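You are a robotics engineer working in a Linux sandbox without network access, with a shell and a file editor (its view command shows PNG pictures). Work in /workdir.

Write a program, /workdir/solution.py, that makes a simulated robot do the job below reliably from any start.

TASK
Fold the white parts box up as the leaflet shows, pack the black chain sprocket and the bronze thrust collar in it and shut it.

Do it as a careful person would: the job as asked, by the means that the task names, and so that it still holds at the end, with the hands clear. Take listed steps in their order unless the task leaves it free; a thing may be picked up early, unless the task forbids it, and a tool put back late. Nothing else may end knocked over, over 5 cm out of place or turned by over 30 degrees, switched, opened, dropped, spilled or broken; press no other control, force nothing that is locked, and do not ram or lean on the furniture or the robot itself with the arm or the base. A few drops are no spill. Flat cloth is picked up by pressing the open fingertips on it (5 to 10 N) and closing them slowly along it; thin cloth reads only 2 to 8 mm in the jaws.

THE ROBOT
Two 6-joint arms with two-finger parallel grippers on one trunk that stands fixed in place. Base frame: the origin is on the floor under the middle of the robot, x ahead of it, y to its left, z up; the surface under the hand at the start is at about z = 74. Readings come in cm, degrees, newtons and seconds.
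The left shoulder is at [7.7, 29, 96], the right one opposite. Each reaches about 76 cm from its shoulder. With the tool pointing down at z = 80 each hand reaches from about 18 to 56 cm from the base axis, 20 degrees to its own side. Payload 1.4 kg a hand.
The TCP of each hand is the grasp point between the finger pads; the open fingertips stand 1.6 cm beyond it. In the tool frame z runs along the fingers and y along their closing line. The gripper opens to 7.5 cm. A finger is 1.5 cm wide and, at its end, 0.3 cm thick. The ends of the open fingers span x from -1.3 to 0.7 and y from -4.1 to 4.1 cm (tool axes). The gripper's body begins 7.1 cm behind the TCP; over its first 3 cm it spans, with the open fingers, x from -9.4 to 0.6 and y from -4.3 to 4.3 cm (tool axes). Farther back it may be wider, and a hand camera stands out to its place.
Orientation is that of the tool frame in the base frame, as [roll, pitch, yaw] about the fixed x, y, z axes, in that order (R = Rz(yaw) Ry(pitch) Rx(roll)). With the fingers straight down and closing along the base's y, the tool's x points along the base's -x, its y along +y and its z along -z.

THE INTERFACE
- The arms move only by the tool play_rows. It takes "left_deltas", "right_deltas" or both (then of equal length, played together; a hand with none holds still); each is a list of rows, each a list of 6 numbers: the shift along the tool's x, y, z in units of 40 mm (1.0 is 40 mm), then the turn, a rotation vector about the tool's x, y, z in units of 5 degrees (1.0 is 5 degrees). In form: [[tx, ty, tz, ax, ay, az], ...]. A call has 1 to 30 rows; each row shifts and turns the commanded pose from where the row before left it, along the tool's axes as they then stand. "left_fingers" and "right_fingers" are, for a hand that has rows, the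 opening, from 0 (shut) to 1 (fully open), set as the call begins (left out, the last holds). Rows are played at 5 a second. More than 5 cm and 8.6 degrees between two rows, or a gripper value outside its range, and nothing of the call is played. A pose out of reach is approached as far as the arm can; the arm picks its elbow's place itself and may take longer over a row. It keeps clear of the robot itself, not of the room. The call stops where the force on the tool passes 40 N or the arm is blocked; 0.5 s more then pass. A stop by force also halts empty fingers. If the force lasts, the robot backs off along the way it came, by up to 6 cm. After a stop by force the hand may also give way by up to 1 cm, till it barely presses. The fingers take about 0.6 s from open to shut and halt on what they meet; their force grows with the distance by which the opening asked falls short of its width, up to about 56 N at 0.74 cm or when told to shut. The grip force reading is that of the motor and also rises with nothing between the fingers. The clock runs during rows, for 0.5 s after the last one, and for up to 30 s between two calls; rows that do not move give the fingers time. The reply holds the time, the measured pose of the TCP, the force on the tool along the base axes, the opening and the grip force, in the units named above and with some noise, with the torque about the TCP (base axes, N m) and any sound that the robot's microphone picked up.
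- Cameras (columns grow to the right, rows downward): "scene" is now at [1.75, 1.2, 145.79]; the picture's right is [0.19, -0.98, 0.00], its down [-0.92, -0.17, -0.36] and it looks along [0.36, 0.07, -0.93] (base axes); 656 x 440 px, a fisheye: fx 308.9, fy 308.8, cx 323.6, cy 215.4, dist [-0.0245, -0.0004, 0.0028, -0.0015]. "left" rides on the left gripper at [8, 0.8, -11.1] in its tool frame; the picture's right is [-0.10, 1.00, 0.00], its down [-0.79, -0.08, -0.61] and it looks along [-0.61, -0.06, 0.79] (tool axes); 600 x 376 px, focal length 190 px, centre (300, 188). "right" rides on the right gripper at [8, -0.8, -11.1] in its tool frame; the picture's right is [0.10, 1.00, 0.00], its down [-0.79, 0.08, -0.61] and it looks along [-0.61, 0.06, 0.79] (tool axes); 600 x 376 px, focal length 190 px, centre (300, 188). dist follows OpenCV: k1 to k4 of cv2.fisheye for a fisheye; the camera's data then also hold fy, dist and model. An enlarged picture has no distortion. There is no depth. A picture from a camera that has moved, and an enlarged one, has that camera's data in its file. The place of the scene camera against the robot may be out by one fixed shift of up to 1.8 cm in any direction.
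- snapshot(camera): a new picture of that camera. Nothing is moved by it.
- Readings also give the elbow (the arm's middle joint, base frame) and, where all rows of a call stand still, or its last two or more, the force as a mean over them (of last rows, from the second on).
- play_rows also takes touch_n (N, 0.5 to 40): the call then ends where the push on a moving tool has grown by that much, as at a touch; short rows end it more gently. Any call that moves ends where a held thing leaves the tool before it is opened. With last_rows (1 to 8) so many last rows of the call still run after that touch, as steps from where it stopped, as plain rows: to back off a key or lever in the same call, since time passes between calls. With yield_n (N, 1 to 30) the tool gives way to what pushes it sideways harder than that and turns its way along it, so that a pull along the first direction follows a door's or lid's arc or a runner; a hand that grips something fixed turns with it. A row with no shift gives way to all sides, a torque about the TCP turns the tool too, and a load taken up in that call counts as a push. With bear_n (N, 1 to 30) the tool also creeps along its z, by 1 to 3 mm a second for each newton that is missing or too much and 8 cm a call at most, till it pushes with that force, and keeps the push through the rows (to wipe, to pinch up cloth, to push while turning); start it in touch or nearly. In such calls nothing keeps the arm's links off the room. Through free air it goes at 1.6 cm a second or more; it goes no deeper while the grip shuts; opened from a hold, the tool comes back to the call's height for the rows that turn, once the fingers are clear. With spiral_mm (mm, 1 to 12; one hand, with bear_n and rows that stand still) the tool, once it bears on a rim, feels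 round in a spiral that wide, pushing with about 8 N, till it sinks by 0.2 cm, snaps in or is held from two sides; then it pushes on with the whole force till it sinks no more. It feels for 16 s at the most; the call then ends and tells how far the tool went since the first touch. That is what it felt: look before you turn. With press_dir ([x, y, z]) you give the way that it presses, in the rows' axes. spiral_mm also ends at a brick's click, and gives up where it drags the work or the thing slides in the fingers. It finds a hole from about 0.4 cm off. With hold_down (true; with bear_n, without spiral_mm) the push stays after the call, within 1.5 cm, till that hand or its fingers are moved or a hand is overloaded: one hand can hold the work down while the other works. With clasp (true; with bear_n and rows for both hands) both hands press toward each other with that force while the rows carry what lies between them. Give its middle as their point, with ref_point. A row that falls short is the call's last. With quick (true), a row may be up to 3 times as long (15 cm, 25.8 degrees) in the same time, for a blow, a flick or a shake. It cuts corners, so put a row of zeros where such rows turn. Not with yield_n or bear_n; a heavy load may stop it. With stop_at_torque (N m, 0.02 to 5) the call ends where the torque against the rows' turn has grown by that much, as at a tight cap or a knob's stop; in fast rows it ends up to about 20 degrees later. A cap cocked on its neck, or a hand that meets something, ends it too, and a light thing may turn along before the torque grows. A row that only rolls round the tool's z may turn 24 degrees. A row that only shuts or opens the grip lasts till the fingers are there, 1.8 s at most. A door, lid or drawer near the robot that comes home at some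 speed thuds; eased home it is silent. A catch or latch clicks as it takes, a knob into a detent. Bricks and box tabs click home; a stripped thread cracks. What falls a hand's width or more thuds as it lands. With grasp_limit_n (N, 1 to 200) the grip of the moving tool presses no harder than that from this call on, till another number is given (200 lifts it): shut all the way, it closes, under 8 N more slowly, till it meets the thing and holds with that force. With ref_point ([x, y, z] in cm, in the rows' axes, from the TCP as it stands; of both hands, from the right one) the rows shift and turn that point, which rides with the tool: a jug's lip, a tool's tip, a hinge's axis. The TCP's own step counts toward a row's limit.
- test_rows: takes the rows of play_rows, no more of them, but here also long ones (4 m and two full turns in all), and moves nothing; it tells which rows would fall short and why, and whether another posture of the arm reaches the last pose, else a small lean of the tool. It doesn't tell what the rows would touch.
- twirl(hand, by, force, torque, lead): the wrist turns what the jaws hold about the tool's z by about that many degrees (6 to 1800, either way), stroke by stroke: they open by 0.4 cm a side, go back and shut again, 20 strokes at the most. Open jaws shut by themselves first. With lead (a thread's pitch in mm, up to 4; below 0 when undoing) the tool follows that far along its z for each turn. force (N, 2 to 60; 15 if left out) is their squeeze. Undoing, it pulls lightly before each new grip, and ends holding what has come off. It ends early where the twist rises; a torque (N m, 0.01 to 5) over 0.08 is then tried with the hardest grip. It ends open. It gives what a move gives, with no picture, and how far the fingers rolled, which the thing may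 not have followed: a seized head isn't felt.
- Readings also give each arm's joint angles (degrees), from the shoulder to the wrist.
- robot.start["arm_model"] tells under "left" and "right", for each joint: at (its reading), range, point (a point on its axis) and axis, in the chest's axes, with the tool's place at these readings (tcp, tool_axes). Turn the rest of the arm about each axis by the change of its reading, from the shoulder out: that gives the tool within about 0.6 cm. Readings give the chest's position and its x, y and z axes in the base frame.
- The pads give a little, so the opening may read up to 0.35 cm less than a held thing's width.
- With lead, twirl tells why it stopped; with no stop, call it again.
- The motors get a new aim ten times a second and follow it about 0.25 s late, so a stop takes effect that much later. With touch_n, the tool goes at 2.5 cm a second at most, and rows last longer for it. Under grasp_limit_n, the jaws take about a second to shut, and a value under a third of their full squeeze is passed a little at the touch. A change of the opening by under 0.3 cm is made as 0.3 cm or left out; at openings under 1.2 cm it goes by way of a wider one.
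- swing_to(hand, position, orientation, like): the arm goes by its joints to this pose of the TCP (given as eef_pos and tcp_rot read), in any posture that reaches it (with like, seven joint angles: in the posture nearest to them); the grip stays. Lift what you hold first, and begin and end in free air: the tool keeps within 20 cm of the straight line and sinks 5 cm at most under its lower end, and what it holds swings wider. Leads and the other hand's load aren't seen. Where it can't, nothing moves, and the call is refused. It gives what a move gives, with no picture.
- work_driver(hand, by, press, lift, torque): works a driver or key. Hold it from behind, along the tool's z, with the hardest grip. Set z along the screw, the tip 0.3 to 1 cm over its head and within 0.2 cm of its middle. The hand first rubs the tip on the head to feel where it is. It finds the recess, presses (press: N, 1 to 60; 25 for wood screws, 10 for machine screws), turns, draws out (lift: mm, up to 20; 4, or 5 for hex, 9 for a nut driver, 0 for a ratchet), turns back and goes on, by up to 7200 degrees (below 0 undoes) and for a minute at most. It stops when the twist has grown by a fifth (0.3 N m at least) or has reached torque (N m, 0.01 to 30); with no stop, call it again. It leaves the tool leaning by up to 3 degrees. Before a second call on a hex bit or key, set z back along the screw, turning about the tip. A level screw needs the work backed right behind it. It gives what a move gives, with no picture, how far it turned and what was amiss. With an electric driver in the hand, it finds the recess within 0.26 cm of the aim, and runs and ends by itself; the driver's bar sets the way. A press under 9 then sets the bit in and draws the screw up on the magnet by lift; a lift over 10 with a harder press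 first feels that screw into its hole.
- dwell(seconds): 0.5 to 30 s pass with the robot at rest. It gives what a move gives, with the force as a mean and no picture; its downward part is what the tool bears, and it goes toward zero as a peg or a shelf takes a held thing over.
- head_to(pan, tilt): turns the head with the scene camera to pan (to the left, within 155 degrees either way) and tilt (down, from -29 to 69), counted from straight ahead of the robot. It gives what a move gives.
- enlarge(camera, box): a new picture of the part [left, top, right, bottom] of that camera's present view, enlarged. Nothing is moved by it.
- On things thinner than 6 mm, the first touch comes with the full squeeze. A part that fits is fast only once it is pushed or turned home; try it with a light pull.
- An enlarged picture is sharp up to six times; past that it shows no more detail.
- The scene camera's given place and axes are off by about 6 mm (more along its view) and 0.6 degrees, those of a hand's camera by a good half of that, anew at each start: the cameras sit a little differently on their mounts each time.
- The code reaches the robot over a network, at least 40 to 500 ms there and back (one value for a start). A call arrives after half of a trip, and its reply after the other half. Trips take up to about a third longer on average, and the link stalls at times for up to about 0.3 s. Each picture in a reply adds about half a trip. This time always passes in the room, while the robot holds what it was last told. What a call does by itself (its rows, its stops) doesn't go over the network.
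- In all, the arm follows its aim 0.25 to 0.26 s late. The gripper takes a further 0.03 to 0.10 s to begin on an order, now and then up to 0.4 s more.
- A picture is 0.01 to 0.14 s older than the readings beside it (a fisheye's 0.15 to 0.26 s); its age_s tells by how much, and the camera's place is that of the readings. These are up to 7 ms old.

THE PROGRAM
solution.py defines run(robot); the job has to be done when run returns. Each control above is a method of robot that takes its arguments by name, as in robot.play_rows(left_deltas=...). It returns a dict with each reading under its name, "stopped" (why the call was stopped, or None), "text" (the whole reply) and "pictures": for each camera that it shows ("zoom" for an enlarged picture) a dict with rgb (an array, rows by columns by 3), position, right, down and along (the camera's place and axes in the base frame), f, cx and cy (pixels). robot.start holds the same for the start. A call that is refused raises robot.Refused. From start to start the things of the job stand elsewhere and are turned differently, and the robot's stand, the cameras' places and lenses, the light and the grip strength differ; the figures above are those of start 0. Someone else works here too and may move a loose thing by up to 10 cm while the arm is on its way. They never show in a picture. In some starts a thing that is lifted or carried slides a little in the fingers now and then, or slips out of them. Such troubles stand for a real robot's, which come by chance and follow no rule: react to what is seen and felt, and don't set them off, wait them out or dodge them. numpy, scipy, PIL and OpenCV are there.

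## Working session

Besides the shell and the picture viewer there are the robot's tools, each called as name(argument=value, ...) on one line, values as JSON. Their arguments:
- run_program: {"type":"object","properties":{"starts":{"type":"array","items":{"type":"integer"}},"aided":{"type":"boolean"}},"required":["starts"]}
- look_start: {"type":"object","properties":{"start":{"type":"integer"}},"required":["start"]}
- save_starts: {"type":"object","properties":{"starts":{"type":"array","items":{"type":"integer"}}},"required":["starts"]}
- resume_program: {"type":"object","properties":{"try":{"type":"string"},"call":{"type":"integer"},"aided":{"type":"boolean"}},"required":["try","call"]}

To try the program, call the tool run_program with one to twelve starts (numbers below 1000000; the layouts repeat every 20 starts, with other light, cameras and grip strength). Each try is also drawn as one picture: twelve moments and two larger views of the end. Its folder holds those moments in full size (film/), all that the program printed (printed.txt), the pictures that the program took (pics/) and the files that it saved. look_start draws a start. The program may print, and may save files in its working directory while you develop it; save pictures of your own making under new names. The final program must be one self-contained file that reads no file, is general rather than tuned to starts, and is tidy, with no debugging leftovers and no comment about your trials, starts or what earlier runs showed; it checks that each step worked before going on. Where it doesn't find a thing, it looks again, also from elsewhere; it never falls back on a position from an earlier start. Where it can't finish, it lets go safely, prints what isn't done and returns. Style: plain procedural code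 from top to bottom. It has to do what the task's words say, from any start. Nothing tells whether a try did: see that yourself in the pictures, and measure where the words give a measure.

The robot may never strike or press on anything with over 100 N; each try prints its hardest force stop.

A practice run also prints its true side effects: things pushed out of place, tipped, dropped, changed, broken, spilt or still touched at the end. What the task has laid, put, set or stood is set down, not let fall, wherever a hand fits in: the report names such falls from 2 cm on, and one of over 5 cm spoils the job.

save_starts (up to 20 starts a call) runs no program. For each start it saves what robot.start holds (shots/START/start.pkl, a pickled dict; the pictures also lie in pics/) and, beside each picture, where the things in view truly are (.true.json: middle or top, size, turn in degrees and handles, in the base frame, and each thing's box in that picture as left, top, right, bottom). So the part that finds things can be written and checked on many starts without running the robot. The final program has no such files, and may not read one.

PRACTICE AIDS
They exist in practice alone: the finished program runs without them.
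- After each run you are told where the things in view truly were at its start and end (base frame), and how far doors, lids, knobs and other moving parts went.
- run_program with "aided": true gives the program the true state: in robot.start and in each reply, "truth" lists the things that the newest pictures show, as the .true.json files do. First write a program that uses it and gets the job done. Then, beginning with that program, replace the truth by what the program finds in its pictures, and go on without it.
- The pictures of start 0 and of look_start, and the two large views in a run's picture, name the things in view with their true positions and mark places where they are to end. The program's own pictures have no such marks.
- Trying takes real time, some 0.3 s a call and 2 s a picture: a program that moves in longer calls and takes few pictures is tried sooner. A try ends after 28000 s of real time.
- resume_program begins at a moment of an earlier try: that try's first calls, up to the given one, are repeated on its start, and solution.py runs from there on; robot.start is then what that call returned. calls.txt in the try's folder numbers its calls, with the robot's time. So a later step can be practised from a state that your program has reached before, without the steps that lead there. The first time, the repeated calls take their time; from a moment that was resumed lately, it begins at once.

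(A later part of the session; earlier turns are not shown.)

```bash
cd /workdir && cat src/g_fold.py src/h_two.py
```

```text
# ---------------------------------------------------------------- folding flaps that lie on the table

KEPT = 0.59  # the share of a bend that a crease keeps when it has been held for some seconds
HOLD_ROWS = 22
MOST_LEAN = 42


def arc(start, end, step=5.5):
    return np.linspace(start, end, int(abs(end - start) / step) + 2)


def expect(name, degrees):
    """Notes about where a crease should now rest, and that the box may have shifted."""
    S.x[SLOT[name]] = np.radians(degrees)
    loosen(POSE, [0.75, 0.75, 0.03])


def leaning(work, lean):
    """The tool with its fingers closing across the crease and its top leaning inwards."""
    return pointing(work.heading, lean, np.degrees(np.arctan2(-work.out[1], -work.out[0])))


def slope(work, degrees):
    return work.out * np.cos(np.radians(degrees)) + [0, 0, np.sin(np.radians(degrees))]


def pinned(work, inside, lean, opening, up=0):
    """The pose with the inner fingertip on the card, that far inside the crease."""
    point = work.origin - inside * work.out + [0, 0, 2 * HALF_CARD + up]
    return point + slope(work, lean) * opening / 2, leaning(work, lean)


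def farness(work):
    """1 for a flap that points away from the arm, -1 for one that points at it."""
    away = work.origin - to_box(work.arm.base, DOWN)[0]
    return work.out @ away / norm(away)


def ways_to_fold(name, low_only=False):
    """Each hand and heading that might work across this flap's crease."""
    _, at, out, outline = PANELS[name]
    ways, out = [], np.array([*out, 0.0])
    for arm in S.arms.values():
        for heading in (90, 270) if out[0] else (0, 180):
            along = [0, 22 * (name[0] == "wing"), 0] + 3.2 * (name == "flap") * pointing(heading)[:, 0]
            work = SimpleNamespace(arm=arm, name=name, heading=heading, out=out, origin=along + [*at, 0],
                                   length=((np.array(outline) - at) @ out[:2]).max())
            poses = [pinned(work, 1, -7, OPEN), pinned(work, 2, -3, OPEN, 10), pinned(work, 1, MOST_LEAN, 6.5)]
            if not low_only:
                poses += [pinned(work, 4.4, 32, 1.5), pinned(work, 1, MOST_LEAN, 1)]
            work.poses, work.ready = [(arm, poses, 6)], poses[1]
            ways.append(work)
    return ways


def pin(work, inside, lean, force):
    """Sets the open fingers across the flap and presses the inner one on the card."""
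    inside -= 0.1 + 0.25 * farness(work)
    move(work.arm, [pinned(work, inside, lean, OPEN, up) for up in (6, 1)], opening=OPEN)
    move(work.arm, [pinned(work, inside, lean, OPEN, -0.3)], speed=2, force=[0, 0, -4], rows=4)
    move(work.arm, [pinned(work, inside, lean, OPEN)], force=[0, 0, -force], rows=6)


def unpin(work, inside, lean):
    move(work.arm, [pinned(work, inside, max(lean - 6, -2), OPEN)], opening=OPEN, force=[0, 0, -4], rows=3)
    move(work.arm, [pinned(work, inside, 15, OPEN, 4)], force=[0, 0, 0])
    expect(work.name, 25)


def pick_up(work, tilt):
    """Spans a flat flap with the fingertips, one in its crease and one at its edge, and tips it up."""
    arm, span, far = work.arm, work.length - 0.6, farness(work)
    lean = np.interp(angle(work.name), [0, 15], [tilt - 4.6 + 0.7 * far, -1])  # load tips the tool towards the robot
    with suppress(Failed):
        pin(work, OPEN - 0.55 - work.length, lean, 23 + 3 * far)
        move(arm, [pinned(work, 0.55 + 0.15 * far, lean, span + 0.52)], rows=5, opening=span)
        for goal, turn_speed in ((4, 7), (MOST_LEAN, 20)):
            if arm.opening > span + 0.07:
                poses, lean = [pinned(work, 0.5, x, span + 0.42 - x / 60) for x in arc(lean, goal)[1:]], goal
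                move(arm, poses, turn_speed=turn_speed, force=[0, 0, goal / 10 - 21 - 3 * far])
        if lean == MOST_LEAN:
            move(arm, poses[-1:], force=[0, 0, -13], rows=HOLD_ROWS)
    unpin(work, 0.8, lean)


def prise(work, most):
    """Pins the blank with one fingertip and levers a low flap up with the other, at most to this angle."""
    arm, lean = work.arm, -1
    inside = 0.6 * (OPEN - work.length * np.cos(np.radians(angle(work.name))))
    narrowest = np.cos(np.radians([MOST_LEAN, most - MOST_LEAN])) @ [inside, work.length]
    with suppress(Failed):
        pin(work, inside, lean, 22)
        move(arm, [pinned(work, inside, lean, OPEN - 1)], rows=7, opening=narrowest, grasp_limit_n=10)
        press = 22 - np.clip(arm.felt[2] - 22, -3, 5)
        for goal, turn_speed in ((4, 7), (17, 30), (30, 30), (MOST_LEAN, 20)):
            inside = (work.origin - where(arm) + slope(work, lean) * arm.opening / 2) @ work.out
            poses, lean = [pinned(work, inside, x, arm.opening - x / 60) for x in arc(lean, goal)[1:]], goal
            move(arm, poses, turn_speed=turn_speed, force=[0, 0, goal / 5.5 - press])
        move(arm, poses[-1:], force=[0, 0, -13], rows=HOLD_ROWS)
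    unpin(work, inside, lean)


def press_over(work, top):
    """Pins the blank with one fingertip, closes the other over a standing flap and holds it bent."""
    arm = work.arm
    inside = min(OPEN - 1.2 - work.length * np.cos(np.radians(angle(work.name))), 4.5)
    pin(work, inside, 0, 16)
    for degrees, lean, rows in ((90, 15, 3), (122, 32, 3), (top, 32, 30), (122, 32, 3), (70, 10, 3)):
        a, b = np.radians([degrees, lean])
        gap = inside * np.cos(b) + work.length * np.cos(a - b)
        if degrees > 90 + lean:
            gap = (inside * np.sin(a) + HALF_CARD * (1 + np.cos(a))) / np.sin(a - b)
        move(arm, [pinned(work, inside, lean, gap)], opening=gap - 0.2, rows=rows, grasp_limit_n=30)
    move(arm, [pinned(work, inside, 10, gap, 0.5), pinned(work, inside, 0, gap, 6)], force=[0, 0, 0])
    expect(work.name, KEPT * top)


def fold_flap(ways, least, most=172):
    """Raises a flap off the table and overbends it, at most so far, until it stays at no less than this angle."""
    name, top = ways[0].name, None
    for tilt in (1.2, 3, 0, 4.5) * 4:
        work = arrive(ways)
        start = angle(name)
        if start > least:
            return
        S.doubt = {name: (0, 120)}
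        if start < 13:
            pick_up(work, tilt)
        elif start < 56:
            prise(work, min(most, 122))
        else:
            top = min(top + (least + 5 - start) / KEPT if top else (least + 5) / KEPT, most)
            press_over(work, top)
    raise Failed(f"the {name} won't stay up")


# ---------------------------------------------------------------- folding with one hand while the other holds the blank

def on_panel(name, point, angles):
    """A point of the flat blank and its panel's axes, in the box frame, with creases at these angles."""
    x = np.r_[0, 0, 0, S.x[3:]]
    for crease, degrees in angles.items():
        x[SLOT[crease]] = np.radians(degrees)
    turn, shift = (frames[NAMES.index(name)] for frames in panel_frames(x)[:2])
    return turn @ point + shift - [0, 0, TABLE], turn


def on_blank(v, lean):
    """Poses that press on the flat blank at v, leaning towards +v."""
    return [(np.array([0, v, 2 * HALF_CARD]) + 2 * pointing(x)[:, 0], pointing(x, lean, 90)) for x in (0, 180)]


def at_front(heading, v=-6.9, height=6.1, u=0):
    """The pose that presses on the rolled wall, with the backs of the fingers nearly level."""
    return np.array([u, v, height]), pointing(heading, 38, heading + 180)


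def over(pose):
    """The pose drawn back along the fingers until they clear the walls."""
    point, R = pose
    return point - R[:, 2] * (8 - point[2]) / -R[2, 2], R


def hold_blank(way):
    holder = other(way.arm)
    travel(holder, *over(way.hold), 0, alone=False)
    touch_down(holder, way.hold, 12)


def release_blank(way):
    move(other(way.arm), [(way.hold[0] + [0, 0, 0.5], way.hold[1])], force=[0, 0, 0], rows=2)
    move(other(way.arm), [over(way.hold)])
    park(other(way.arm))


SIDE_LEAST = 74
EAR_START = 32  # closing the open fingers at this angle takes a straight ear along
EAR_END = 147
EAR_LEAST = {-1: 78, 1: 81}  # front and back; a back ear that stands out farther jams the back wall


def on_ear(work, degrees, up=0):
    """The pose with the fingers astride the ear's top edge."""
    _, s, t = work.name
    point, turn = on_panel(work.name, [s * (11.3 + up), t * 11.1, 0], {work.name: degrees, ("side", s): 82 + up})
    x, z = np.array([0, work.facing, 0]), np.array([-s, 0, 0])
    return point, turn @ np.c_[x, np.cross(z, x), z]


def ways_to_turn(ear, holds):
    """Each way to turn an ear while the other hand takes one of these holds."""
    ways = []
    for arm, facing, hold in product(S.arms.values(), (-1, 1), holds):
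        way = SimpleNamespace(arm=arm, name=ear, facing=facing, hold=hold)
        held, free = [on_ear(way, x) for x in (EAR_START, 90, EAR_END)], [on_ear(way, x, 6) for x in (EAR_START, 90)]
        way.poses, way.ready = [(arm, held + free, 3.5), (other(arm), [hold] * 3 + [over(hold)] * 2, 0)], free[0]
        ways.append(way)
    return ways


def fold_ear(ways):
    """Turns an ear in by its top edge and overbends it until it stays nearly square to its wall."""
    name, rest = ways[0].name, KEPT * EAR_END
    for _ in range(4):
        way = arrive(ways)
        arm = way.arm
        if angle(name) > EAR_LEAST[name[2]]:
            return
        if angle(("side", name[1])) < 55:
            fold_flap(ways_to_fold(("side", name[1])), SIDE_LEAST)
            continue
        start = max(angle(name), EAR_START)
        S.doubt = {name: (0, 115)}
        hold_blank(way)
        move(arm, [on_ear(way, start, up) for up in (6, 3, 0)], opening=OPEN if start < 60 else 4)
        move(arm, [on_ear(way, start)], opening=0, rows=4, grasp_limit_n=20)
        move(arm, [on_ear(way, x) for x in arc(start, EAR_END, 7.5)], turn_speed=40, rows=(EAR_END - start) // 7.5 + 27)
        move(arm, [on_ear(way, x) for x in arc(EAR_END, rest, 7.5)], turn_speed=40)
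        move(arm, [on_ear(way, rest)], opening=3.5, rows=2)
        move(arm, [on_ear(way, rest, 6)])
        release_blank(way)
        expect(name, rest)
    raise Failed(f"the {name} won't stay in")


def mend_ears(_):
    """Turns the back ears in again where they have opened."""
    for ear in (("ear", s, 1) for s in (-1, 1)):
        if angle(ear) < EAR_LEAST[1]:
            fold_ear(ways_to_turn(ear, [at_front(x) for x in (70, 90, 110)]))


# The roll (the sum of the angles of the wall top's two creases), the tool's lean, its opening and its push.
ROLL_PATH = ((45, -40, 5, 0), (70, -40, 5.6, 1.5), (95, -35, 6, 3), (115, -28, 5.8, 4), (130, -20, 5.2, 5),
             (140, -14, 4.6, 5), (150, -8, 3.6, 5))
PLATE = np.array([-8, 0, -6])  # where the gripper's base meets a wall that stands between the fingers


def rocked(way, lean, roll):
    """The tool across the front wall, tipped along it so that its base comes to lie over the wall's top."""
    return leaning(way, lean) @ spin(1, np.radians(np.interp(roll, [45, 140], [0, 24])))


def behind(way, front, roll, lean=-40, opening=0):
    """The pose with the inner fingertip behind the inner wall, or under its end while that is low."""
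    lead = np.interp(roll, [0, 18, 45, 100], [0, 9, 9, 0])
    edge = on_panel("inner", [way.side * np.interp(front, [0, 70], [0, 5.6]), -19.2, -HALF_CARD],
                    {"front": front, "top": roll / 2 - lead, "inner": roll / 2 + lead})[0]
    downward = -slope(way, max(front + roll, 103 + lean))
    depth = np.interp(front + roll, [60, 90, 150, 185], [2, 1.3, 1.3, 2])  # less while the push lifts the box's front
    point = edge + downward * min(depth, (edge[2] - 0.7) / max(-downward[2], 0.01))
    return point + slope(way, lean) * (opening / 2 + 0.25 * (front + roll < 140)), rocked(way, lean, roll)


def astride(way, up=0):
    """The pose with the fingers astride the rolled wall and the gripper's base on its top."""
    return np.array([5.6 * way.side, -7.33, 2.3 + up]), rocked(way, 0, 180)


def on_ears(height):
    """The pose with the backs of the fingers across both back ears."""
    return at_front(270, 5.6, height)


def ways_to_roll():
    ways = []
    for arm, side in product(S.arms.values(), (-1, 1)):
        way = SimpleNamespace(arm=arm, heading=90 - 90 * side, out=np.array([0, -1.0, 0]), side=side)
        way.ready = np.array([0, -15, 10]), leaning(way, -15)
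        poses = [way.ready, behind(way, 0, 18), behind(way, 45, 30), astride(way), astride(way, 6.5)]
        poses += [behind(way, 90, *state[:3]) for state in ROLL_PATH[::2]]
        way.poses = [(arm, poses, 3.5), (other(arm), [on_ears(9.5)] + [on_ears(5.4)] * (len(poses) - 1), 6)]
        ways.append(way)
    return ways


def hold_sides(holder):
    """Presses on both back ears and draws them together, which stands the side walls upright."""
    travel(holder, *on_ears(9.5), OPEN, alone=False)
    look(holder)
    touch_down(holder, on_ears(6.3), 6)
    narrowest = np.interp((angle(("side", -1)) + angle(("side", 1))) / 2, [75, 80], [4.4, 5.2])
    for opening in np.linspace(OPEN, narrowest, 4)[1:]:
        move(holder, [on_ears(3.4 + 0.39 * opening)], opening=opening, force=[0, 0, -12], rows=4)


def raise_front(way):
    """Gets the inner fingertip behind the inner wall and lifts the front wall by it."""
    arm, front, roll = way.arm, angle("front"), angle("top") + angle("inner")
    opening = 6 * (front > 35)
    point, R = behind(way, front, roll, opening=opening)
    move(arm, [(point + [0, -4, 5], R)], opening=opening, rows=6)
    move(arm, [(point + [0, -2.5, 0.8], R), (point, R)], speed=6)
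    states = [(x, roll + (x - front) / 5) for x in arc(front, 70, 12)]
    move(arm, [behind(way, *state, opening=opening) for state in states], speed=5)
    for wider in (2.5, 5) * (not opening):
        move(arm, [behind(way, *states[-1], opening=wider)], opening=wider)


def snap_tabs(way):
    """Bears on the wall's top and pinches the wall again and again till the tabs drop in. Tells whether they did."""
    arm, (point, R) = way.arm, astride(way)
    top, S.heard = (point + R @ (PLATE - TIP), R), ""
    move(arm, [astride(way, 0.3)], opening=0, rows=8, force=[0, 0, -3], grasp_limit_n=15)
    for push, squeeze in ((15, 20), (22, 20), (22, 30), (26, 20), (26, 45)) + ((29, 30), (29, 45)) * 5:
        for opening in (0, 1.5):
            with suppress(Failed):
                move(arm, [top], PLATE, 1, rows=5, force=[0, 0, -push], opening=opening, grasp_limit_n=squeeze)
        if "click" in S.heard:
            break
    move(arm, [top], PLATE, rows=3, force=[0, 0, 0])
    move(arm, [astride(way)], opening=3, rows=3)
    return "click" in S.heard


def roll_over(way):
    """Raises the front wall and rolls the inner wall down over the ears until its tabs click."""
    arm, holder = way.arm, other(way.arm)
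    path = [state for state in ROLL_PATH if state[0] > angle("top") + angle("inner")]
    hold_sides(holder)
    S.doubt = {"front": (0, 92), "inner": (0, 130)}
    raise_front(way)
    S.x[[SLOT["front"], SLOT["top"], SLOT["inner"]]] = np.radians([52, 35, 72])  # where they spring back to
    for roll, lean, opening, push in path:
        move(arm, [behind(way, 90, roll, lean, opening)], speed=3, rows=3, force=[0, 0, -push], opening=opening)
    home = where(arm)[2] < 4.6 and snap_tabs(way)  # a hand that stays higher hasn't got astride the wall
    for roll, lean, opening, _ in ROLL_PATH[:1:-1] * (not home):
        move(arm, [behind(way, 90, roll, lean, opening)], opening=opening, force=[0, 0, 0])
    move(arm, [astride(way, 7)])
    move(holder, [on_ears(5.6)], force=[0, 0, 0], rows=2)
    move(holder, [on_ears(9.5)])
    park(holder)
    if not home:
        raise Failed("the tabs haven't clicked")


def roll_front(ways):
    """Makes the double front wall, unless it stands already: without its tabs it would lean far out."""
    way = arrive(ways)
    if angle("front") < 85:
        roll_over(way)
    for name in (("side", -1), ("side", 1), ("ear", -1, -1), ("ear", 1, -1)):
        S.x[SLOT[name]] = np.pi / 2
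    S.x[[SLOT["top"], SLOT["inner"]]] = np.radians([84, 96])
    S.doubt = {("ear", s, 1): (60, 100) for s in (-1, 1)}
    expect("front", 90)
```

```bash
cd /workdir && cat src/k_pack.py src/l_lid.py src/m_steps.py src/n_main.py src/z_run.py
```

```text
# ---------------------------------------------------------------- handling the parts

HUB_GRIP = 0.5  # the fingertips' height for taking a part by its hub, just over its flange
LEANS = list(product(sorted(range(-35, 56, 5), key=abs), (0, 20, -20, 45, -45, 70, -70)))  # how far and which way


def over_part(place, height, R):
    """Where the fingertips are at this height on their way to a part; leaning, they have to reach past its axis."""
    return np.r_[place + R[:2, 2] / R[2, 2] * (height - 2.5), TABLE + height]


def tools_at(arm, place):
    """The tool in each of its leans at a part's place, and how far it stays from the room (-9 where out of reach)."""
    back = np.degrees(np.arctan2(*(arm.base[:2] - place)[::-1]))
    turns = np.array([pointing(back + turn, lean, back + turn) for lean, turn in LEANS])
    q = aims_for(arm, np.array([[over_part(place, height, R) for R in turns] for height in (0.8, 8)]), turns)
    centres, radii = balls(arm, q, OPEN)
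    sight = room_gap(forward(arm, q[1])[2] + turns @ [6.5, 0, 1]) + 1.2  # the camera has to see past the base plate
    gaps = np.minimum((room_gap(centres) - radii)[..., 2:].min((0, 2)), sight)
    return turns, np.where(slack(arm, q).min(0) > 6, gaps, -9)


def grips(arm, place, goals=None):
    """The first goal that a part can be carried to, and the least leaning tool for taking it and setting it there."""
    starts, gaps = tools_at(arm, place)
    for goal in [place] if goals is None else goals:
        ends, end_gaps = tools_at(arm, goal)
        good = np.minimum(gaps, end_gaps) > np.clip(gaps.max() - 0.3, -0.5, 1.2)
        if good.any():
            return goal, starts[good.argmax()], ends[good.argmax()]
    raise Failed("a part is out of reach")


def steer(arm, point, R, **options):
    """Goes to a pose and makes up for most of what the arm misses it by. Gives the point aimed at."""
    move(arm, [(point, R)], **options)
    miss = where(arm) - point
    if norm(miss) > 0.3:
        point = point - 0.6 * miss
        move(arm, [(point, R)])
    return point


def take(arm, k, goals=None):
    """Looks at a part from near by, takes it by its hub and lifts it a little. Tells where and how to carry it."""
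    start = grips(arm, S.parts[k], goals)[1]
    travel(arm, *to_box(over_part(S.parts[k], 8, start), start), OPEN)
    for height in (5.5, 2.5):
        places = find_discs(picture(arm.hand), *(S.parts[k][:, None] + np.arange(-9, 9, 0.2)))
        places = [place for place in places if norm(place - S.parts[k]) < 4]
        if not places:
            raise Failed("a part isn't where it was")
        S.parts[k] = places[0]
        if height > 5:
            goal, start, end = grips(arm, places[0], goals)
        move(arm, [to_box(over_part(places[0], height, start), start)], speed=6)
    point, turn = to_box(over_part(places[0], 0.95, start), start)
    point = steer(arm, point - [0, 0, 0.5 * norm(turn[:2, 2]) / -turn[2, 2]], turn, speed=4)
    for up in (0, 0.5, 1):
        move(arm, [(point + [0, 0, up], turn)], opening=0, rows=4, grasp_limit_n=15)
        on_hub = arm.opening < 3.5
        move(arm, [(point + [0, 0, up + 0.5 * (not on_hub)], turn)], opening=max(arm.opening + 0.7, 3.6), rows=3)
        if on_hub:
            break
    move(arm, [(point + [0, 0, up - 0.5], turn)], speed=2, force=[0, 0, -3], rows=3)
    for squeeze in (15, 50):
        move(arm, [(point + [0, 0, up - 0.5], turn)], opening=0, rows=3, grasp_limit_n=squeeze)
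    arm.loaded = True
    convey(arm, [(point + [0, 0, 1.2], turn)], speed=4, force=[0, 0, 0])
    return goal, start, end


def convey(arm, poses, **options):
    """Moves the part in the fingers. It may shift in them, but not leave them."""
    for pose in poses:
        try:
            move(arm, [pose], **options)
        except Failed as trouble:
            if "left the tool" not in str(trouble) or arm.opening < 2:
                raise
            move(arm, [pose], **options)
        if arm.opening < 2:
            raise Failed("the part isn't in the fingers")


def set_down(arm, point, R):
    """Lowers the part in the fingers until it bears on what lies at this point, and lets go."""
    convey(arm, [(point + [0, 0, 2.2], R)], speed=6)
    point = steer(arm, point + [0, 0, 1.8], R)
    for _ in range(5):
        if arm.felt[2] > 5:
            break
        point = point - [0, 0, 0.45]
        convey(arm, [(point, R)], speed=1.5, rows=3)
    move(arm, [(point, R)], opening=arm.opening + 1.2, rows=3)
    arm.loaded = False
    move(arm, [(point + 8.5 * R[:, 2] / R[2, 2], R)])


def put_aside():
    """Moves the parts to the right, off the blank's way and within easy reach."""
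    arm, rim = S.arms["right"], blank_rims(S.x[None, POSE])[0, :, :2]
    xs, ys = np.arange(S.table_edge + 6, 52), np.arange(max(S.table_end + 6, -33), -10)
    spots = np.stack(np.meshgrid(xs, ys), -1).reshape(-1, 2)
    spots = spots[(abs(norm(spots - arm.base[:2]) - 34) < 11) & (room_gap(np.insert(spots, 2, TABLE, 1)) > 9)
                  & (norm(spots[:, None] - rim).min(1) > 6)]
    for k in np.argsort([place[1] for place in S.parts]):
        place, free = S.parts[k], spots[norm(spots - S.parts[k - 1]) > 9]
        worth = norm(free - [33, 10]) - 0.15 * norm(free - place)
        upright = grips(arm, place)[1][2, 2] < -0.999
        if len(free) and not (upright and norm(place - [33, 10]) > worth.max() - 3):
            spot, start, end = take(arm, k, free[np.argsort(-worth)[::4]])
            low = TABLE + 2.7
            convey(arm, [to_box(np.r_[S.parts[k], low], start), to_box(np.r_[spot, low], end)], speed=12)
            set_down(arm, *to_box(np.r_[spot, TABLE], end))
            S.parts[k] = spot


def ways_to_pack():
    """The two parts side by side on the floor, set in with the fingers closing across the box."""
    ways = []
    for R in map(pointing, (90, 270)):
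        spots = [np.array([u, 0, 2 * HALF_CARD]) + ahead * R[:, 0] for u, ahead in ((-2.9, 0.3), (2.9, 2.4))]
        poses = [(spot + [0, 0, up], R) for spot in spots for up in (HUB_GRIP, 9)]
        ways.append(SimpleNamespace(arm=S.arms["right"], spots=spots, R=R, ready=(np.array([0, 0, 10]), R),
                                    poses=[(S.arms["right"], poses, 4.5)]))
    return ways


def parts_inside(arm):
    """Where, in the box frame, this hand's camera sees parts on the box's floor."""
    places = find_discs(picture(arm.hand), *(S.x[:2, None] + np.arange(-10, 10, 0.2)))
    places = [to_box(np.r_[place, TABLE], DOWN)[0] for place in places]
    return [place for place in places if abs(place).max() < 6]


def pack(ways):
    """Sets the parts into the box, one by one, until both are seen in it."""
    for _ in range(4):
        way = arrive(ways)
        arm, inside = way.arm, parts_inside(way.arm)
        if len(inside) >= 2:
            S.parts = []
            return
        if len(S.parts) != 2 - len(inside):
            find_parts(2 - len(inside))
        if not S.parts:
            raise Failed("a part isn't found")
        spot = max(way.spots, key=lambda spot: sum(norm(spot - place) for place in inside))
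        if grips(arm, S.parts[0])[1][2, 2] > -0.96:  # taken with a lean, it would stand on its rim in the box
            put_aside()
        R = take(arm, 0)[1]
        convey(arm, [to_box(np.r_[S.parts[0], TABLE + 7.8], R), (spot + [0, 0, 7.5], way.R)], speed=14, turn_speed=40)
        set_down(arm, spot, way.R)
        del S.parts[0]
    raise Failed("the parts aren't seen in the box")


# ---------------------------------------------------------------- shutting the lid

LIFTED = (54, 2, 70)  # the angles of the back wall, the lid and its flap as the lid is held up
PUSH_AT = 6.2  # how far from its hinge the lid is pushed
HOVER = 150  # the lid's slope as its flap is pushed in
WATCH = (-12.5, 10.5)  # from where the other hand watches the lid
# The angles of the back wall and the lid, the tool's lean and its opening.
LID_PATH = ((40, 10, -55, 0), (60, 26, -52, 3.7), (75, 37, -46, OPEN), (92, 47, -42, OPEN), (92, 57, -43, OPEN))


def lid_slope():
    """The lid's angle to the table: 0 where it lies open, 180 where it is shut."""
    return angle("back") + angle("lid")


def lid_end():
    return on_panel("lid", [0, 27.49, 0], {})[0]


def tilted(way, point, lean):
    """A pose of the hand at the lid, which also leans towards the robot to spare its wrist."""
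    return point + 1.2 * pointing(way.heading)[:, 0], leaning(way, lean) @ spin(1, -0.2 - 0.007 * abs(lean))


def by_flap(way, back, lid, flap, radius=2.6):
    """The pose with the fingers along the lid's flap."""
    point = on_panel("flap", [0, 27.49 + radius, 0], {"back": back, "lid": lid, "flap": flap})[0]
    return tilted(way, point, back + lid + flap - 90)


def under_lid(way, end, depth):
    """The pose with the shut fingers that far in under the lid's end."""
    lean = LID_PATH[0][2]
    point, inward = end + 1.8 * slope(way, lean), slope(way, lean - 90)
    return tilted(way, point + inward * min(depth, (point[2] - 1.1) / -inward[2]), lean)


def on_lid(way, back, lid, lean, opening=OPEN):
    """The pose with the inner fingertip on the lid's outer face."""
    point = on_panel("lid", [0, 13.14 + PUSH_AT, -HALF_CARD - 0.15], {"back": back, "lid": lid})[0]
    return tilted(way, point + slope(way, lean) * opening / 2, lean)


def ways_to_shut():
    ways = []
    for arm, heading, turn in product(S.arms.values(), (0, 180), (0, 20)):
        way = SimpleNamespace(arm=arm, name="lid", heading=heading, out=np.array([0, 1.0, 0]))
        way.front = partial(at_front, 90 - turn * np.cos(np.radians(heading)), u=1.2 * np.cos(np.radians(heading)))
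        way.ready = tilted(way, [0, 25, 18], 0)
        poses = [way.ready, by_flap(way, 0, 0, 56), by_flap(way, *LIFTED)]
        poses += [under_lid(way, np.array([0, 26, height]), depth) for height, depth in ((14, -2), (7, -2), (7, 6))]
        poses += [on_lid(way, *state) for state in LID_PATH[::2]] + [on_lid(way, 90, 78, -24), on_lid(way, 90, 90, -12)]
        holder = [way.front(-8, 9)] + [way.front()] * 7 + [way.front(-5.6, 9.5), way.front(-6.4), way.front(*WATCH)]
        way.poses = [(arm, poses, 6), (other(arm), holder, 0)]
        ways.append(way)
    return ways


def lift_lid(way):
    """Lifts the lid by its flap until it stays well clear of the table."""
    arm = way.arm
    for _ in range(3):
        if lid_end()[2] > 4.2 or lid_slope() > 30:
            return
        start = np.array([angle(name) for name in ("back", "lid", "flap")])
        rest = np.array([24, 0, start[2]])
        S.doubt, S.safe_height = {"back": (0, 39), "lid": (0, 15)}, 16
        move(arm, [by_flap(way, *start, radius) for radius in (7, 2.6)], opening=4)
        move(arm, [by_flap(way, *start)], opening=0, rows=4, grasp_limit_n=30)
        move(arm, [by_flap(way, *x) for x in np.linspace(start, LIFTED, 8)], speed=10)
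        move(arm, [by_flap(way, *LIFTED)], rows=HOLD_ROWS)
        move(arm, [by_flap(way, *x) for x in np.linspace(LIFTED, rest, 4)], speed=10)
        move(arm, [by_flap(way, *rest)], opening=4, rows=2)
        move(arm, [by_flap(way, *rest, 7), way.ready])
        expect("back", rest[0])
        look(arm)
    raise Failed("the lid won't stay up")


def inner_tip(way):
    """The tip of the finger that is on the lid, in the tool frame."""
    return TIP - [0, np.sign(way.ready[1][1, 1]) * OPEN / 2, 0]


def turn_lid(way, degrees, rows=6, **options):
    """Turns the hand on the lid about the lid's hinge, to this slope."""
    arm, tip, hinge = way.arm, inner_tip(way), on_panel("lid", [0, 13.14, 0], {})[0]
    point, R = to_box(*pose_at(arm, arm.aim, tip))
    turns = spin(0, np.radians(degrees - way.slope) * np.arange(1, rows + 1) / rows)
    play(arm, aims_for(arm, *to_room(hinge + turns @ (point - hinge), turns @ R), tip), at=tip, **options)
    way.slope, S.x[SLOT["lid"]] = degrees, np.radians(degrees - angle("back"))


def watch_lid(way, **ranges):
    """Looks at the lid with the other hand's camera, these creases being in doubt. Gives its slope."""
    loosen(POSE, [0.6, 0.6, 0.02])
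    if not see(picture(other(way.arm).hand), ranges):
        raise Failed("the lid isn't seen")
    return lid_slope()


def at_flap(way, degrees):
    """The pose with the other hand's fingertips on the outer face of the flap at this angle."""
    point = on_panel("flap", [0, 27.49 + 3.5, -HALF_CARD], {"flap": degrees})[0]
    return way.front(point[1] - 0.43, point[2] - 0.34)


def swing_lid(way):
    """Pushes the back wall up and the lid over. The outer finger ends behind the wall, as a stop for the box."""
    arm, holder = way.arm, other(way.arm)
    if lid_slope() < 60:
        point, R = under_lid(way, lid_end(), -2)
        move(arm, [(np.r_[point[:2], 16], R), (point, R), under_lid(way, lid_end(), 6)], opening=0)
    S.doubt, S.safe_height = {"back": (18, 90), "lid": (0, 96)}, 20
    for state in LID_PATH:
        move(arm, [on_lid(way, *state)], speed=6, opening=state[3])
    way.slope = HOVER
    S.x[[SLOT["back"], SLOT["lid"], SLOT["ear", -1, 1], SLOT["ear", 1, 1]]] = np.radians([90, state[1], 90, 90])
    move(holder, [way.front(-7.1, 6.9)], force=[0, 0, 0], rows=2)
    move(holder, [way.front(-12, 8), way.front(*WATCH)])


def push_flap(way, depth):
    """Pushes the flap in over the front wall and holds it so while both hands go down with the lid, then lets go."""
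    holder = other(way.arm)
    poses = [at_flap(way, x) for x in arc(min(angle("flap"), 65) - 28, 120 + 16 * depth, 10)]
    move(holder, [way.front(WATCH[0], poses[0][0][2]), poses[0]])
    move(holder, poses[1:], speed=3)
    descent = [to_room(*way.front(depth + np.interp(height, [6, 6.7, 9], [-5.9, -5.4, -5.2]), height))
               for height in np.linspace(poses[-1][0][2], 6, 12)]
    rows = rows_for(holder, aims_for(holder, *map(np.array, zip(*descent))))
    turn_lid(way, 162, len(rows), force=[0, 0, -1], **{holder.hand + "_deltas": rows})
    turn_lid(way, 166, 4, force=[0, 0, -3])
    move(holder, [way.front(-8, 6.6), way.front(-12, 8), way.front(*WATCH)], speed=5)
    turn_lid(way, 169, 3)
    turn_lid(way, HOVER, 10, force=[0, 0, 0])
    S.x[SLOT["back"]] = np.radians(87)


def tuck_flap(way):
    """Works the flap in behind the front wall. Once it is there, the lid no longer rises with the hand."""
    depths = [0, 0.3, 0.6]
    for _ in range(12):
        seen = watch_lid(way, lid=(45, 93), flap=(45, 96))
        if seen > 161:
            return
        way.slope = seen
        if abs(seen - HOVER) > 3:
            turn_lid(way, HOVER)
        elif depths:
            push_flap(way, depths.pop(0))
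        else:
            break
    raise Failed("the flap doesn't go in")


def press_home(way):
    """Presses the lid down flush with the walls or, if it won't stay so, as far as it goes."""
    arm, tip = way.arm, inner_tip(way)
    turn_lid(way, 181, 10)
    S.x[SLOT["flap"]] = np.pi / 2
    point, R = to_box(*pose_at(arm, arm.aim, tip))
    for press in (2.5, 12):
        move(arm, [(point, R)], tip, speed=2, force=[0, 0, -press], rows=HOLD_ROWS + 6)
        move(arm, [(point + [0, 0.3, 2.2], R)], tip, speed=2, force=[0, 0, 0], rows=10)
        if watch_lid(way, lid=(69, 96)) > 176.5:
            break
    move(arm, [(point + [0, 2, 8], R)], tip, rows=12)
    if watch_lid(way, lid=(39, 96)) < 174:
        raise Failed("the lid doesn't stay shut")
    S.doubt, S.safe_height = {}, 11


def shut_lid(ways):
    """Shuts the box; the other hand holds it down at first and then tucks the flap in."""
    way = arrive(ways)
    if lid_slope() > 174:
        return
    holder = other(way.arm)
    travel(holder, *way.front(-8, 9), 0, alone=False)
    touch_down(holder, way.front(), 12)
    loosen(POSE, [0.3, 0.3, 0.02])
    look(way.arm)
    lift_lid(way)
    swing_lid(way)
    flap = S.x[SLOT["flap"]]
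    try:
        tuck_flap(way)
        press_home(way)
    except Failed:
        S.x[SLOT["flap"]] = flap
        raise


# ---------------------------------------------------------------- the job

def list_steps():
    """Each step's name, its function, the ways to do it and the angles for its flap."""
    far = 1 if np.cos(S.x[2]) > 0 else -1
    steps = [("creasing the inner wall", fold_flap, ways_to_fold("inner", low_only=True), 15)]
    steps += [("raising a side wall", fold_flap, ways_to_fold(("side", s)), SIDE_LEAST) for s in (far, -far)]
    steps += [("turning an ear in", fold_ear, ways_to_turn(("ear", s, t), on_blank(*hold)))
              for t, hold in ((-1, (20, 10)), (1, (-10.5, -30))) for s in (-far, far)]
    steps += [("rolling the front wall", roll_front, ways_to_roll())]
    steps += [("folding a wing", fold_flap, ways_to_fold(("wing", s)), 89) for s in (far, -far)]
    # The flap is left springy: by pressing on the front wall it keeps the lid shut.
    steps += [("folding the lid's flap", fold_flap, ways_to_fold("flap"), 50, 113)]
    steps += [("checking the back ears", mend_ears, [])]
    return steps + [("packing the parts", pack, ways_to_pack()), ("shutting the lid", shut_lid, ways_to_shut())]


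def let_go():
    """Eases both hands off whatever they touch and parks them."""
    for arm in sorted(S.arms.values(), key=lambda arm: arm.force[2], reverse=True):
        if arm.loaded and arm.opening > 2:
            point, R = pose_at(arm, arm.aim)
            with suppress(Failed):
                move(arm, [to_box(np.r_[point[:2], TABLE + HUB_GRIP], R)], touch_n=8)
        arm.loaded, (point, R) = False, pose_at(arm, arm.aim)
        if point[2] < TABLE + S.safe_height - 0.5:
            with suppress(Failed):
                move(arm, [to_box(point, R)], opening=arm.opening + 2.5, force=[0, 0, 0], rows=3)
                move(arm, [to_box(point - R[:, 2] * min(4, TABLE + S.safe_height - point[2]), R)])
            with suppress(Failed):
                rise(arm, S.safe_height + 1)
        with suppress(Failed):
            park(arm)
        swing(arm, parked(arm, 0))


def attempt(step, *arguments):
    """Does a step; where it goes wrong, lets go, finds everything anew and tries again."""
    for tries_left in reversed(range(6)):
        try:
            return step(*arguments)
        except Failed as trouble:
            if not tries_left:
                raise
            print(f"{trouble}; trying again")
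            let_go()
            with suppress(Failed):
                find_box(12, 30)
            find_parts(len(S.parts))


def run(robot):
    to_do = ["folding the box", "packing the parts", "shutting the lid"]
    try:
        get_ready(robot)
        for arm in S.arms.values():
            attempt(calibrate, arm)
        attempt(put_aside)
        steps = list_steps()
        for k, (_, step, *arguments) in enumerate(steps):
            to_do = [name for name, *_ in steps[k:]]
            S.next_steps = [ways for _, _, ways, *_ in steps[k + 1:] if ways]
            attempt(step, *arguments)
        print("The box is folded, packed and shut.")
    except Exception as trouble:  # whatever it is, the hands have to let go
        print(f"Stopped, because {trouble}. Not done: {', '.join(to_do)}.")
    with suppress(Failed, robot.Refused):
        let_go()
```

```bash
cd /workdir && cat src/f_look.py && cat dry.py && cat b.sh tmp/run_all.py tmp/run_from.py
```

```text
# ---------------------------------------------------------------- looking about

HEAD_POSES = ((10, 62), (-10, 55), (30, 68))  # pan and tilt


def picture(camera):
    return make_view(camera, S.robot.snapshot(camera=camera)["pictures"][camera])


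def overview(pan, tilt):
    """A picture of the table from the head, with both arms out of the way."""
    for arm in S.arms.values():
        park(arm)
    read(S.robot.head_to(pan=pan, tilt=tilt))
    return picture("scene")


def from_above(view, xs, ys, height=0):
    """The picture's colours on a level grid over the table, the grid, and where it is in view."""
    points = np.stack(np.meshgrid(xs, ys, TABLE + height, indexing="ij"), -1)[:, :, 0]
    eye, axes, _ = camera_pose(view, S.x)
    pixels = project(view, eye, axes, points)
    colours = cv2.remap(view.rgb, pixels.astype(np.float32), None, cv2.INTER_LINEAR) + 5.0
    return colours, points[..., :2], in_plain_view(view, S.x, eye, points, pixels)


def largest(mask):
    mask = cv2.morphologyEx(mask.astype(np.uint8), cv2.MORPH_OPEN, np.ones((3, 3)))
    _, labels, stats, _ = cv2.connectedComponentsWithStats(mask, connectivity=4)
    if len(stats) < 2:
        raise Failed("the table and the leaflet aren't seen")
    return labels == 1 + stats[1:, cv2.CC_STAT_AREA].argmax()


def survey(view):
    """Finds the table's near and right edges and the leaflet's foot, by their tints beside the blank's."""
    colours, grid, _ = from_above(view, np.arange(8, 85, 0.5), np.arange(-55, 65, 0.5))
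    warmth = colours[..., 0] / colours[..., 2]
    warmth /= np.median(warmth[norm(grid - S.x[:2]) < 7])
    wood = largest(warmth > 1.3)
    S.table_edge = np.percentile(grid[wood.argmax(0), 0, 0][wood.sum(0) > 40], 30)
    S.table_end = np.median(grid[0, wood.argmax(1), 1][wood.sum(1) > 40])
    hull = cv2.convexHull(grid[largest((warmth < 0.87) & (grid[..., 0] > S.table_edge + 10))].astype(np.float32))
    corners = cv2.approxPolyDP(hull, 1.2, True)[:, 0]
    sides = np.roll(corners, -1, axis=0) - corners
    k = np.argmin(sides[:, 1] + corners[:, 0] + sides[:, 0] / 2)
    S.leaflet = SimpleNamespace(foot=np.r_[corners[k] + sides[k] / 2, TABLE], half_width=norm(sides[k]) / 2 + 2,
                                axes=spin(2, np.arctan2(sides[k, 1], sides[k, 0])) @ spin(0, np.radians(-20)))


def find_discs(view, xs, ys):
    """The places of round, dark or yellow things of the parts' size on the table, the plainest first."""
    colours, grid, free = from_above(view, xs, ys, 0.5)
    light = np.dstack([np.log(colours), np.log(colours) @ [3, -6, 3]])  # the last is low on bronze, dull or glinting
    across, along = np.meshgrid(*[np.arange(-4.5, 4.6, xs[1] - xs[0])] * 2)
    radius, sector = np.hypot(across, along), np.arctan2(across, along) // (np.pi / 4) % 8

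    def mean(image, zone):
        return cv2.filter2D(image, -1, zone / zone.sum(), borderType=cv2.BORDER_REPLICATE)

    inside = [mean(light, (abs(radius - 1.9) < 0.6) & (sector == k)) for k in range(8)]
    around = [mean(light, (abs(radius - 3.4) < 0.6) & (sector == k)) for k in range(8)]
    contrast = np.sort(np.minimum(np.subtract(around, inside), 1), 0)
    score = (contrast[:2].mean(0) + contrast.mean(0)).max(-1) / 2 * (mean(free * 1.0, radius < 3.2) > 0.9)
    places = []
    while score.max() > 0.42 and len(places) < 3:
        best = grid.reshape(-1, 2)[score.argmax()]
        weight = np.maximum(score - 0.8 * score.max(), 0) * (norm(grid - best) < 2)
        places.append((grid * weight[..., None]).sum((0, 1)) / weight.sum())
        score[norm(grid - best) < 5] = 0
    return places


def find_box(shift, turn):
    """Finds the box from the head, up to so many cm and degrees from where it is thought to be."""
    for pan, tilt in HEAD_POSES:
        view, before = overview(pan, tilt), S.x.copy()
        S.x = search_pose(view, S.x, shift, turn, 1.4, S.doubt)
        forget(POSE, [2, 2, 0.08])
        if see(view, S.doubt):
            S.doubt, S.way = {name: (angle(name) - 15, angle(name) + 15) for name in S.doubt}, None
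            return view
        S.x = before
    raise Failed("the box isn't found")


def along_plate(y):
    """A picture from the right hand of the strip of the table that the robot's base plate hides from the head."""
    arm = S.arms["right"]
    glide(arm, aims_for(arm, np.array([28, y, TABLE + 12]), pointing(180, 15, 0)), opening=OPEN)
    view = picture(arm.hand)
    park(arm)
    return view


def find_parts(count):
    """Finds up to so many parts on the table, and lists the darker one first."""
    viewpoints = [(overview, pose, 0, 60) for pose in HEAD_POSES] + [(along_plate, [y], -6, 15) for y in (-22, -2)]
    S.parts, shades = [], []
    for look_from, pose, near, far in viewpoints:
        if len(S.parts) >= count:
            break
        view = look_from(*pose)
        xs, ys = S.table_edge + np.arange(near, far, 0.4), np.arange(S.table_end, 55, 0.4)
        for place in find_discs(view, xs[xs < 75], ys):
            apart = norm(place - S.x[:2]) > 9 and all(norm(place - known) > 5 for known in S.parts)
            if apart and room_gap(np.r_[place, TABLE]) > -1.5 and len(S.parts) < count:
                S.parts.append(place)
                shades.append(from_above(view, *(place[:, None] + np.arange(-2, 2.1)))[0][..., 0].mean())
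    S.parts = [S.parts[k] for k in np.argsort(shades)]


def look(arm):
    """Finds the box and the angles of the creases in doubt with this hand's camera, if need be from higher up."""
    aim, seen = arm.aim, see(picture(arm.hand), S.doubt)
    if not seen:
        rise(arm, pose_at(arm, aim)[0][2] - TABLE + 6)
        seen = see(picture(arm.hand), S.doubt)
        glide(arm, aim)
    if not seen:
        raise Failed("the box isn't seen")
    S.doubt = {}


def calibrate(arm):
    """Learns how a hand and its camera are off their readings, by looking at the blank in several ways."""
    side, found = -arm.sign, 0
    middle = np.array([31, side * np.clip(side * S.x[1], -2, 28), TABLE + 10])
    for shift, turn, lean, towards in (([0, 3, 3], 0, 0, 0), ([3, 6, 0], -70, 15, 180), ([-1, 0, 0], 15, 20, 90),
                                       ([-2, 5, -2], -80, 15, 0)):
        glide(arm, aims_for(arm, middle + np.multiply(shift, [1, side, 1]),
                            pointing(180 + side * turn, lean, side * towards)), opening=OPEN)
        view = picture(arm.hand)
        fit_fingertips(view)
        found += see(view, {}, roughly=found < 2)
    park(arm)
    if found < 2:
        raise Failed(f"the {arm.hand} hand's camera doesn't make out the blank")


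def get_ready(robot):
    """Parks the arms and finds the things on the table."""
    S.robot, S.arms = robot, {hand: make_arm(robot.start, hand) for hand in HANDS}
    S.safe_height, S.next_steps, S.parts, S.doubt, S.way, S.heard = 8, [], [], {}, None, ""
    S.table_edge, S.table_end, S.leaflet = 10, -100, SimpleNamespace(foot=0, axes=np.eye(3), half_width=0)
    read(robot.start)
    start_estimate(38, 15, 0)
    for arm in S.arms.values():
        swing(arm, parked(arm, 0))
    survey(find_box(22, 180))
    find_parts(2)
    if len(S.parts) < 2:
        raise Failed("a part isn't found")
# offline dry run: usage dry.py START [steps-expression]; ideal robot, no vision
import sys,json,pickle,glob,time,traceback
src=''.join(open(f).read() for f in sorted(glob.glob('src/[a-y]_*.py'))); exec(compile(src,'SRC','exec'))
np.set_printoptions(precision=1,suppress=True,linewidth=200)
n=int(sys.argv[1]); st=pickle.load(open(f'shots/{n}/start.pkl','rb')); T={}
for c in ['scene','left','right']:
    for t in json.load(open(f'shots/{n}/pics/000_{c}.true.json'))['things']: T[t['name']]=t
LAY=[(39,14.9,6),(43.1,10.2,0),(40.1,18.2,12),(38.8,12.5,9),(31.2,20.8,-15),(38.7,28.8,0),(39.1,4.6,0),(43.4,20.4,14),(30,4,19),(32.4,17.6,30),(40.4,20.8,7),(28.4,18.3,-17),(40.9,16.2,-27),(39.6,19.6,-4),(32.9,12.2,-37),(31.9,14.1,25),(41.6,17.3,23),(30.7,15.1,-17),(28.8,29.9,-160),(33.8,5.4,-4)]
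S.arms={h:make_arm(st,h) for h in HANDS}; read(dict(st,stopped=None)); x,y,a=LAY[n]; start_estimate(x,y,np.radians(a)); S.safe_height=8; S.next_steps=[]
try: R=json.load(open('tmp/room.json'))[str(n)]
except Exception: R=dict(edge=min(25,x-8),foot=[{0:65,8:48,6:51}.get(n,57),25],yaw=-90,parts=[T[k]['centre'][:2] for k in ('black chain sprocket','bronze thrust collar') if k in T])
S.table_edge=R['edge']; S.table_end=R['end']; S.leaflet=SimpleNamespace(foot=np.array([*R['foot'],TABLE]),axes=spin(2,np.radians(R['yaw']+90))@spin(1,np.radians(15))@spin(2,-np.pi/2),half_width=22)
S.parts=[np.array(p) for p in R['parts']]
CLOCK=[0,0]; LAST=[None]
def panel_gap(c,r):
    turns,shifts=panel_frames(S.x)[:2]; out={}
    for k,nm in enumerate(NAMES):
        if abs(turns[k][2,2])>.99 and shifts[k][2]<TABLE+.5 and turns[k][2,2]>0: continue
        p=(c-shifts[k])@turns[k]; o=np.array(PANELS[nm][3]); s=np.roll(o,-1,0)-o; w=s[:,::-1]*[1,-1]/norm(s)[:,None]
        b=np.maximum((p[...,:2]@w.T-(o*w).sum(1)).max(-1),0); out[nm]=(np.hypot(b,p[...,2])-r-.15).min()
    return out
def play(arm,aims,opening=None,force=None,at=TIP,**o):
    if opening is not None: arm.opening=max(opening,.2)
    S.heard='click'
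    if opening==0 and o.get('grasp_limit_n')==12: arm.opening=6.7
    Q=np.array(aims); Qt=Q+sag(arm,Q); c,r=balls(arm,Qt,arm.opening); c2,r2=balls(other(arm),other(arm).aim,other(arm).opening)
    w=[(norm(c[:,:,None]-c2)-r[:,None]-r2).min(),(room_gap(c)-r).min(),slack(arm,Q).min(),(c[:,2:,2]-r[2:]).min()-TABLE]
    f=sys._getframe(1)
    while f.f_code.co_name in('move','glide','<listcomp>','pin','touch_down','travel','rise','park'): f=f.f_back
    mine=f.f_locals.get('way',f.f_locals.get('work')); nm=getattr(mine,'name',None)
    skip=[k for k in NAMES if nm in lineage(k) or k in lineage(nm)[:3]*(nm in('inner','lid','flap','back'))] if nm and mine.arm is arm else []
    hit={k:round(float(g),1) for k,g in panel_gap(c,r).items() if g<0 and k not in skip and f.f_code.co_name not in('drag','carry')}
    hit={k:g for k,g in hit.items() if not (f.f_code.co_name in('roll_over','snap_tabs') and k[0]=='ear' and k[2]<0)}
    if w[0]<4.5 or w[1]<.7 or w[2]<1 or w[3]<0 or hit: print('  TIGHT',f.f_code.co_name,f.f_lineno-f.f_code.co_firstlineno,arm.hand[0],'arms/room/joint/table',np.round(w,1),hit)
    arm.aim=arm.sent=arm.q=Q[-1]; CLOCK[0]+=0.2*len(Q)+0.8*(1+(len(Q)-1)//30); CLOCK[1]+=1; return True
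def look(arm): CLOCK[0]+=.6; S.doubt={}
S.doubt={}; S.way=None
def picture(c): return None
def find_discs(v,xs,ys): return [np.array([xs.mean(),ys.mean()])]
def see(*a,**k): return True
def parts_inside(arm): return [np.array([-2.9,0,0])]*(2-len(S.parts))
def fit_fingertips(v): pass
def convey(arm,poses,**o): arm.opening=2.8; move(arm,poses,**o)
def wrap(name):
    f=globals()[name]
    def g(*a,**k):
        t=time.time(); r=f(*a,**k)
        if name in('drag','carry'): print(' ',name,a[0].arm.hand[0],'to',S.x[:2],np.degrees(S.x[2]).round())
        elif name=='station': LAST[0]=r; CLOCK[0]+=time.time()-t
        else: print(f'{CLOCK[0]:.0f}s {CLOCK[1]}',name,getattr(a[0][0],'name','') if a else '',LAST[0] and LAST[0].arm.hand[0],f'cpu {time.time()-t:.1f}')
        return r
    globals()[name]=g
for k in 'drag carry station fold_flap fold_ear roll_front pack shut_lid'.split():
    if k in globals(): wrap(k)
_pick_up=pick_up
def pick_up(work,tilt):
    _pick_up(work,tilt); S.x[SLOT[work.name]]=np.radians(20)
def watch_lid(way,**r):
    return lid_slope()+(20 if getattr(S,'tucked',0) and lid_slope()<158 else 0)
_push_flap=push_flap
def push_flap(*a): _push_flap(*a); S.tucked=1
_prise=prise
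def prise(work,most):
    a=angle(work.name); _prise(work,most)
    S.x[SLOT[work.name]]=np.radians(18 if work.name=='inner' else 24 if a<5 else 62 if most<120 else 70)
def why(ways,box):
    box=np.array([[box[0],box[1],np.radians(box[2])]]); turn,shift=spin(2,box[0,2]),np.r_[box[0,:2],TABLE]
    for way in sorted(ways,key=lambda w:-margins(w,box)[0])[:4]:
        out=[]; B=[]
        for arm,poses,op in way.poses:
            p,R=map(np.array,zip(*poses)); q=aims_for(arm,p@turn.T+shift,turn@R); sl=slack(arm,q); k=sl.argmin(); room=np.degrees(np.minimum(q[k]-arm.limits[:,0],arm.limits[:,1]-q[k]))
            c,r=balls(arm,q,op); B.append(c); out.append(f'{arm.hand[0]} slack {sl.min():.0f}@{k} J{room.argmin()+1 if room.min()<=sl.min()+.01 else "str"} room {(room_gap(c)-r).min():.1f}')
        if len(B)==2: g=(norm(B[0][:,:,None]-B[1][:,None])-r[:,None]-r).min((1,2)); out.append(f'gap {g}')
        print('   ',*out)
def survey(ways):
    boxes=np.stack(np.meshgrid(np.arange(26,47,1.5),np.arange(-12,36,3.),np.radians(np.arange(-48,49,8))),-1).reshape(-1,3); P,S.parts=S.parts,[]; boxes=boxes[blank_margins(boxes)>.7]; S.parts=P
    m=np.max([margins(w,boxes) for w in ways],0); o=m.argmax(); print('  n>1',(m>1).sum(),'of',len(m),'best',boxes[o,:2],np.degrees(boxes[o,2]).round(),m[o].round(1)); return boxes,m
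def zoom(*a): pass
checkpoint=zoom
for arm in S.arms.values(): arm.aim=arm.sent=arm.q=parked(arm,0); arm.adrift=False; arm.force=np.zeros(3); arm.lag=np.zeros(6)
for arm in S.arms.values(): calibrate(arm)
put_aside(); print('parts',[np.round(p).tolist() for p in R['parts']],[p.round().tolist() for p in S.parts],round(CLOCK[0]))
exec(sys.argv[2] if len(sys.argv)>2 else open('tmp/steps.py').read())
#!/bin/bash
# dev build: all parts + debugging aids + stdin
cd /workdir; cat src/[a-y]_*.py dev/dbg0.py dev/dbg1.py - > solution.py
def run(robot):
    global RETRY, AIDED
    RETRY=True; AIDED=False
    finish(lambda:(begin(robot),do_steps(0,99)))
def run(robot):
    def body():
        restore(robot,pick(robot)); do_steps(FIRST)
    finish(body)
```

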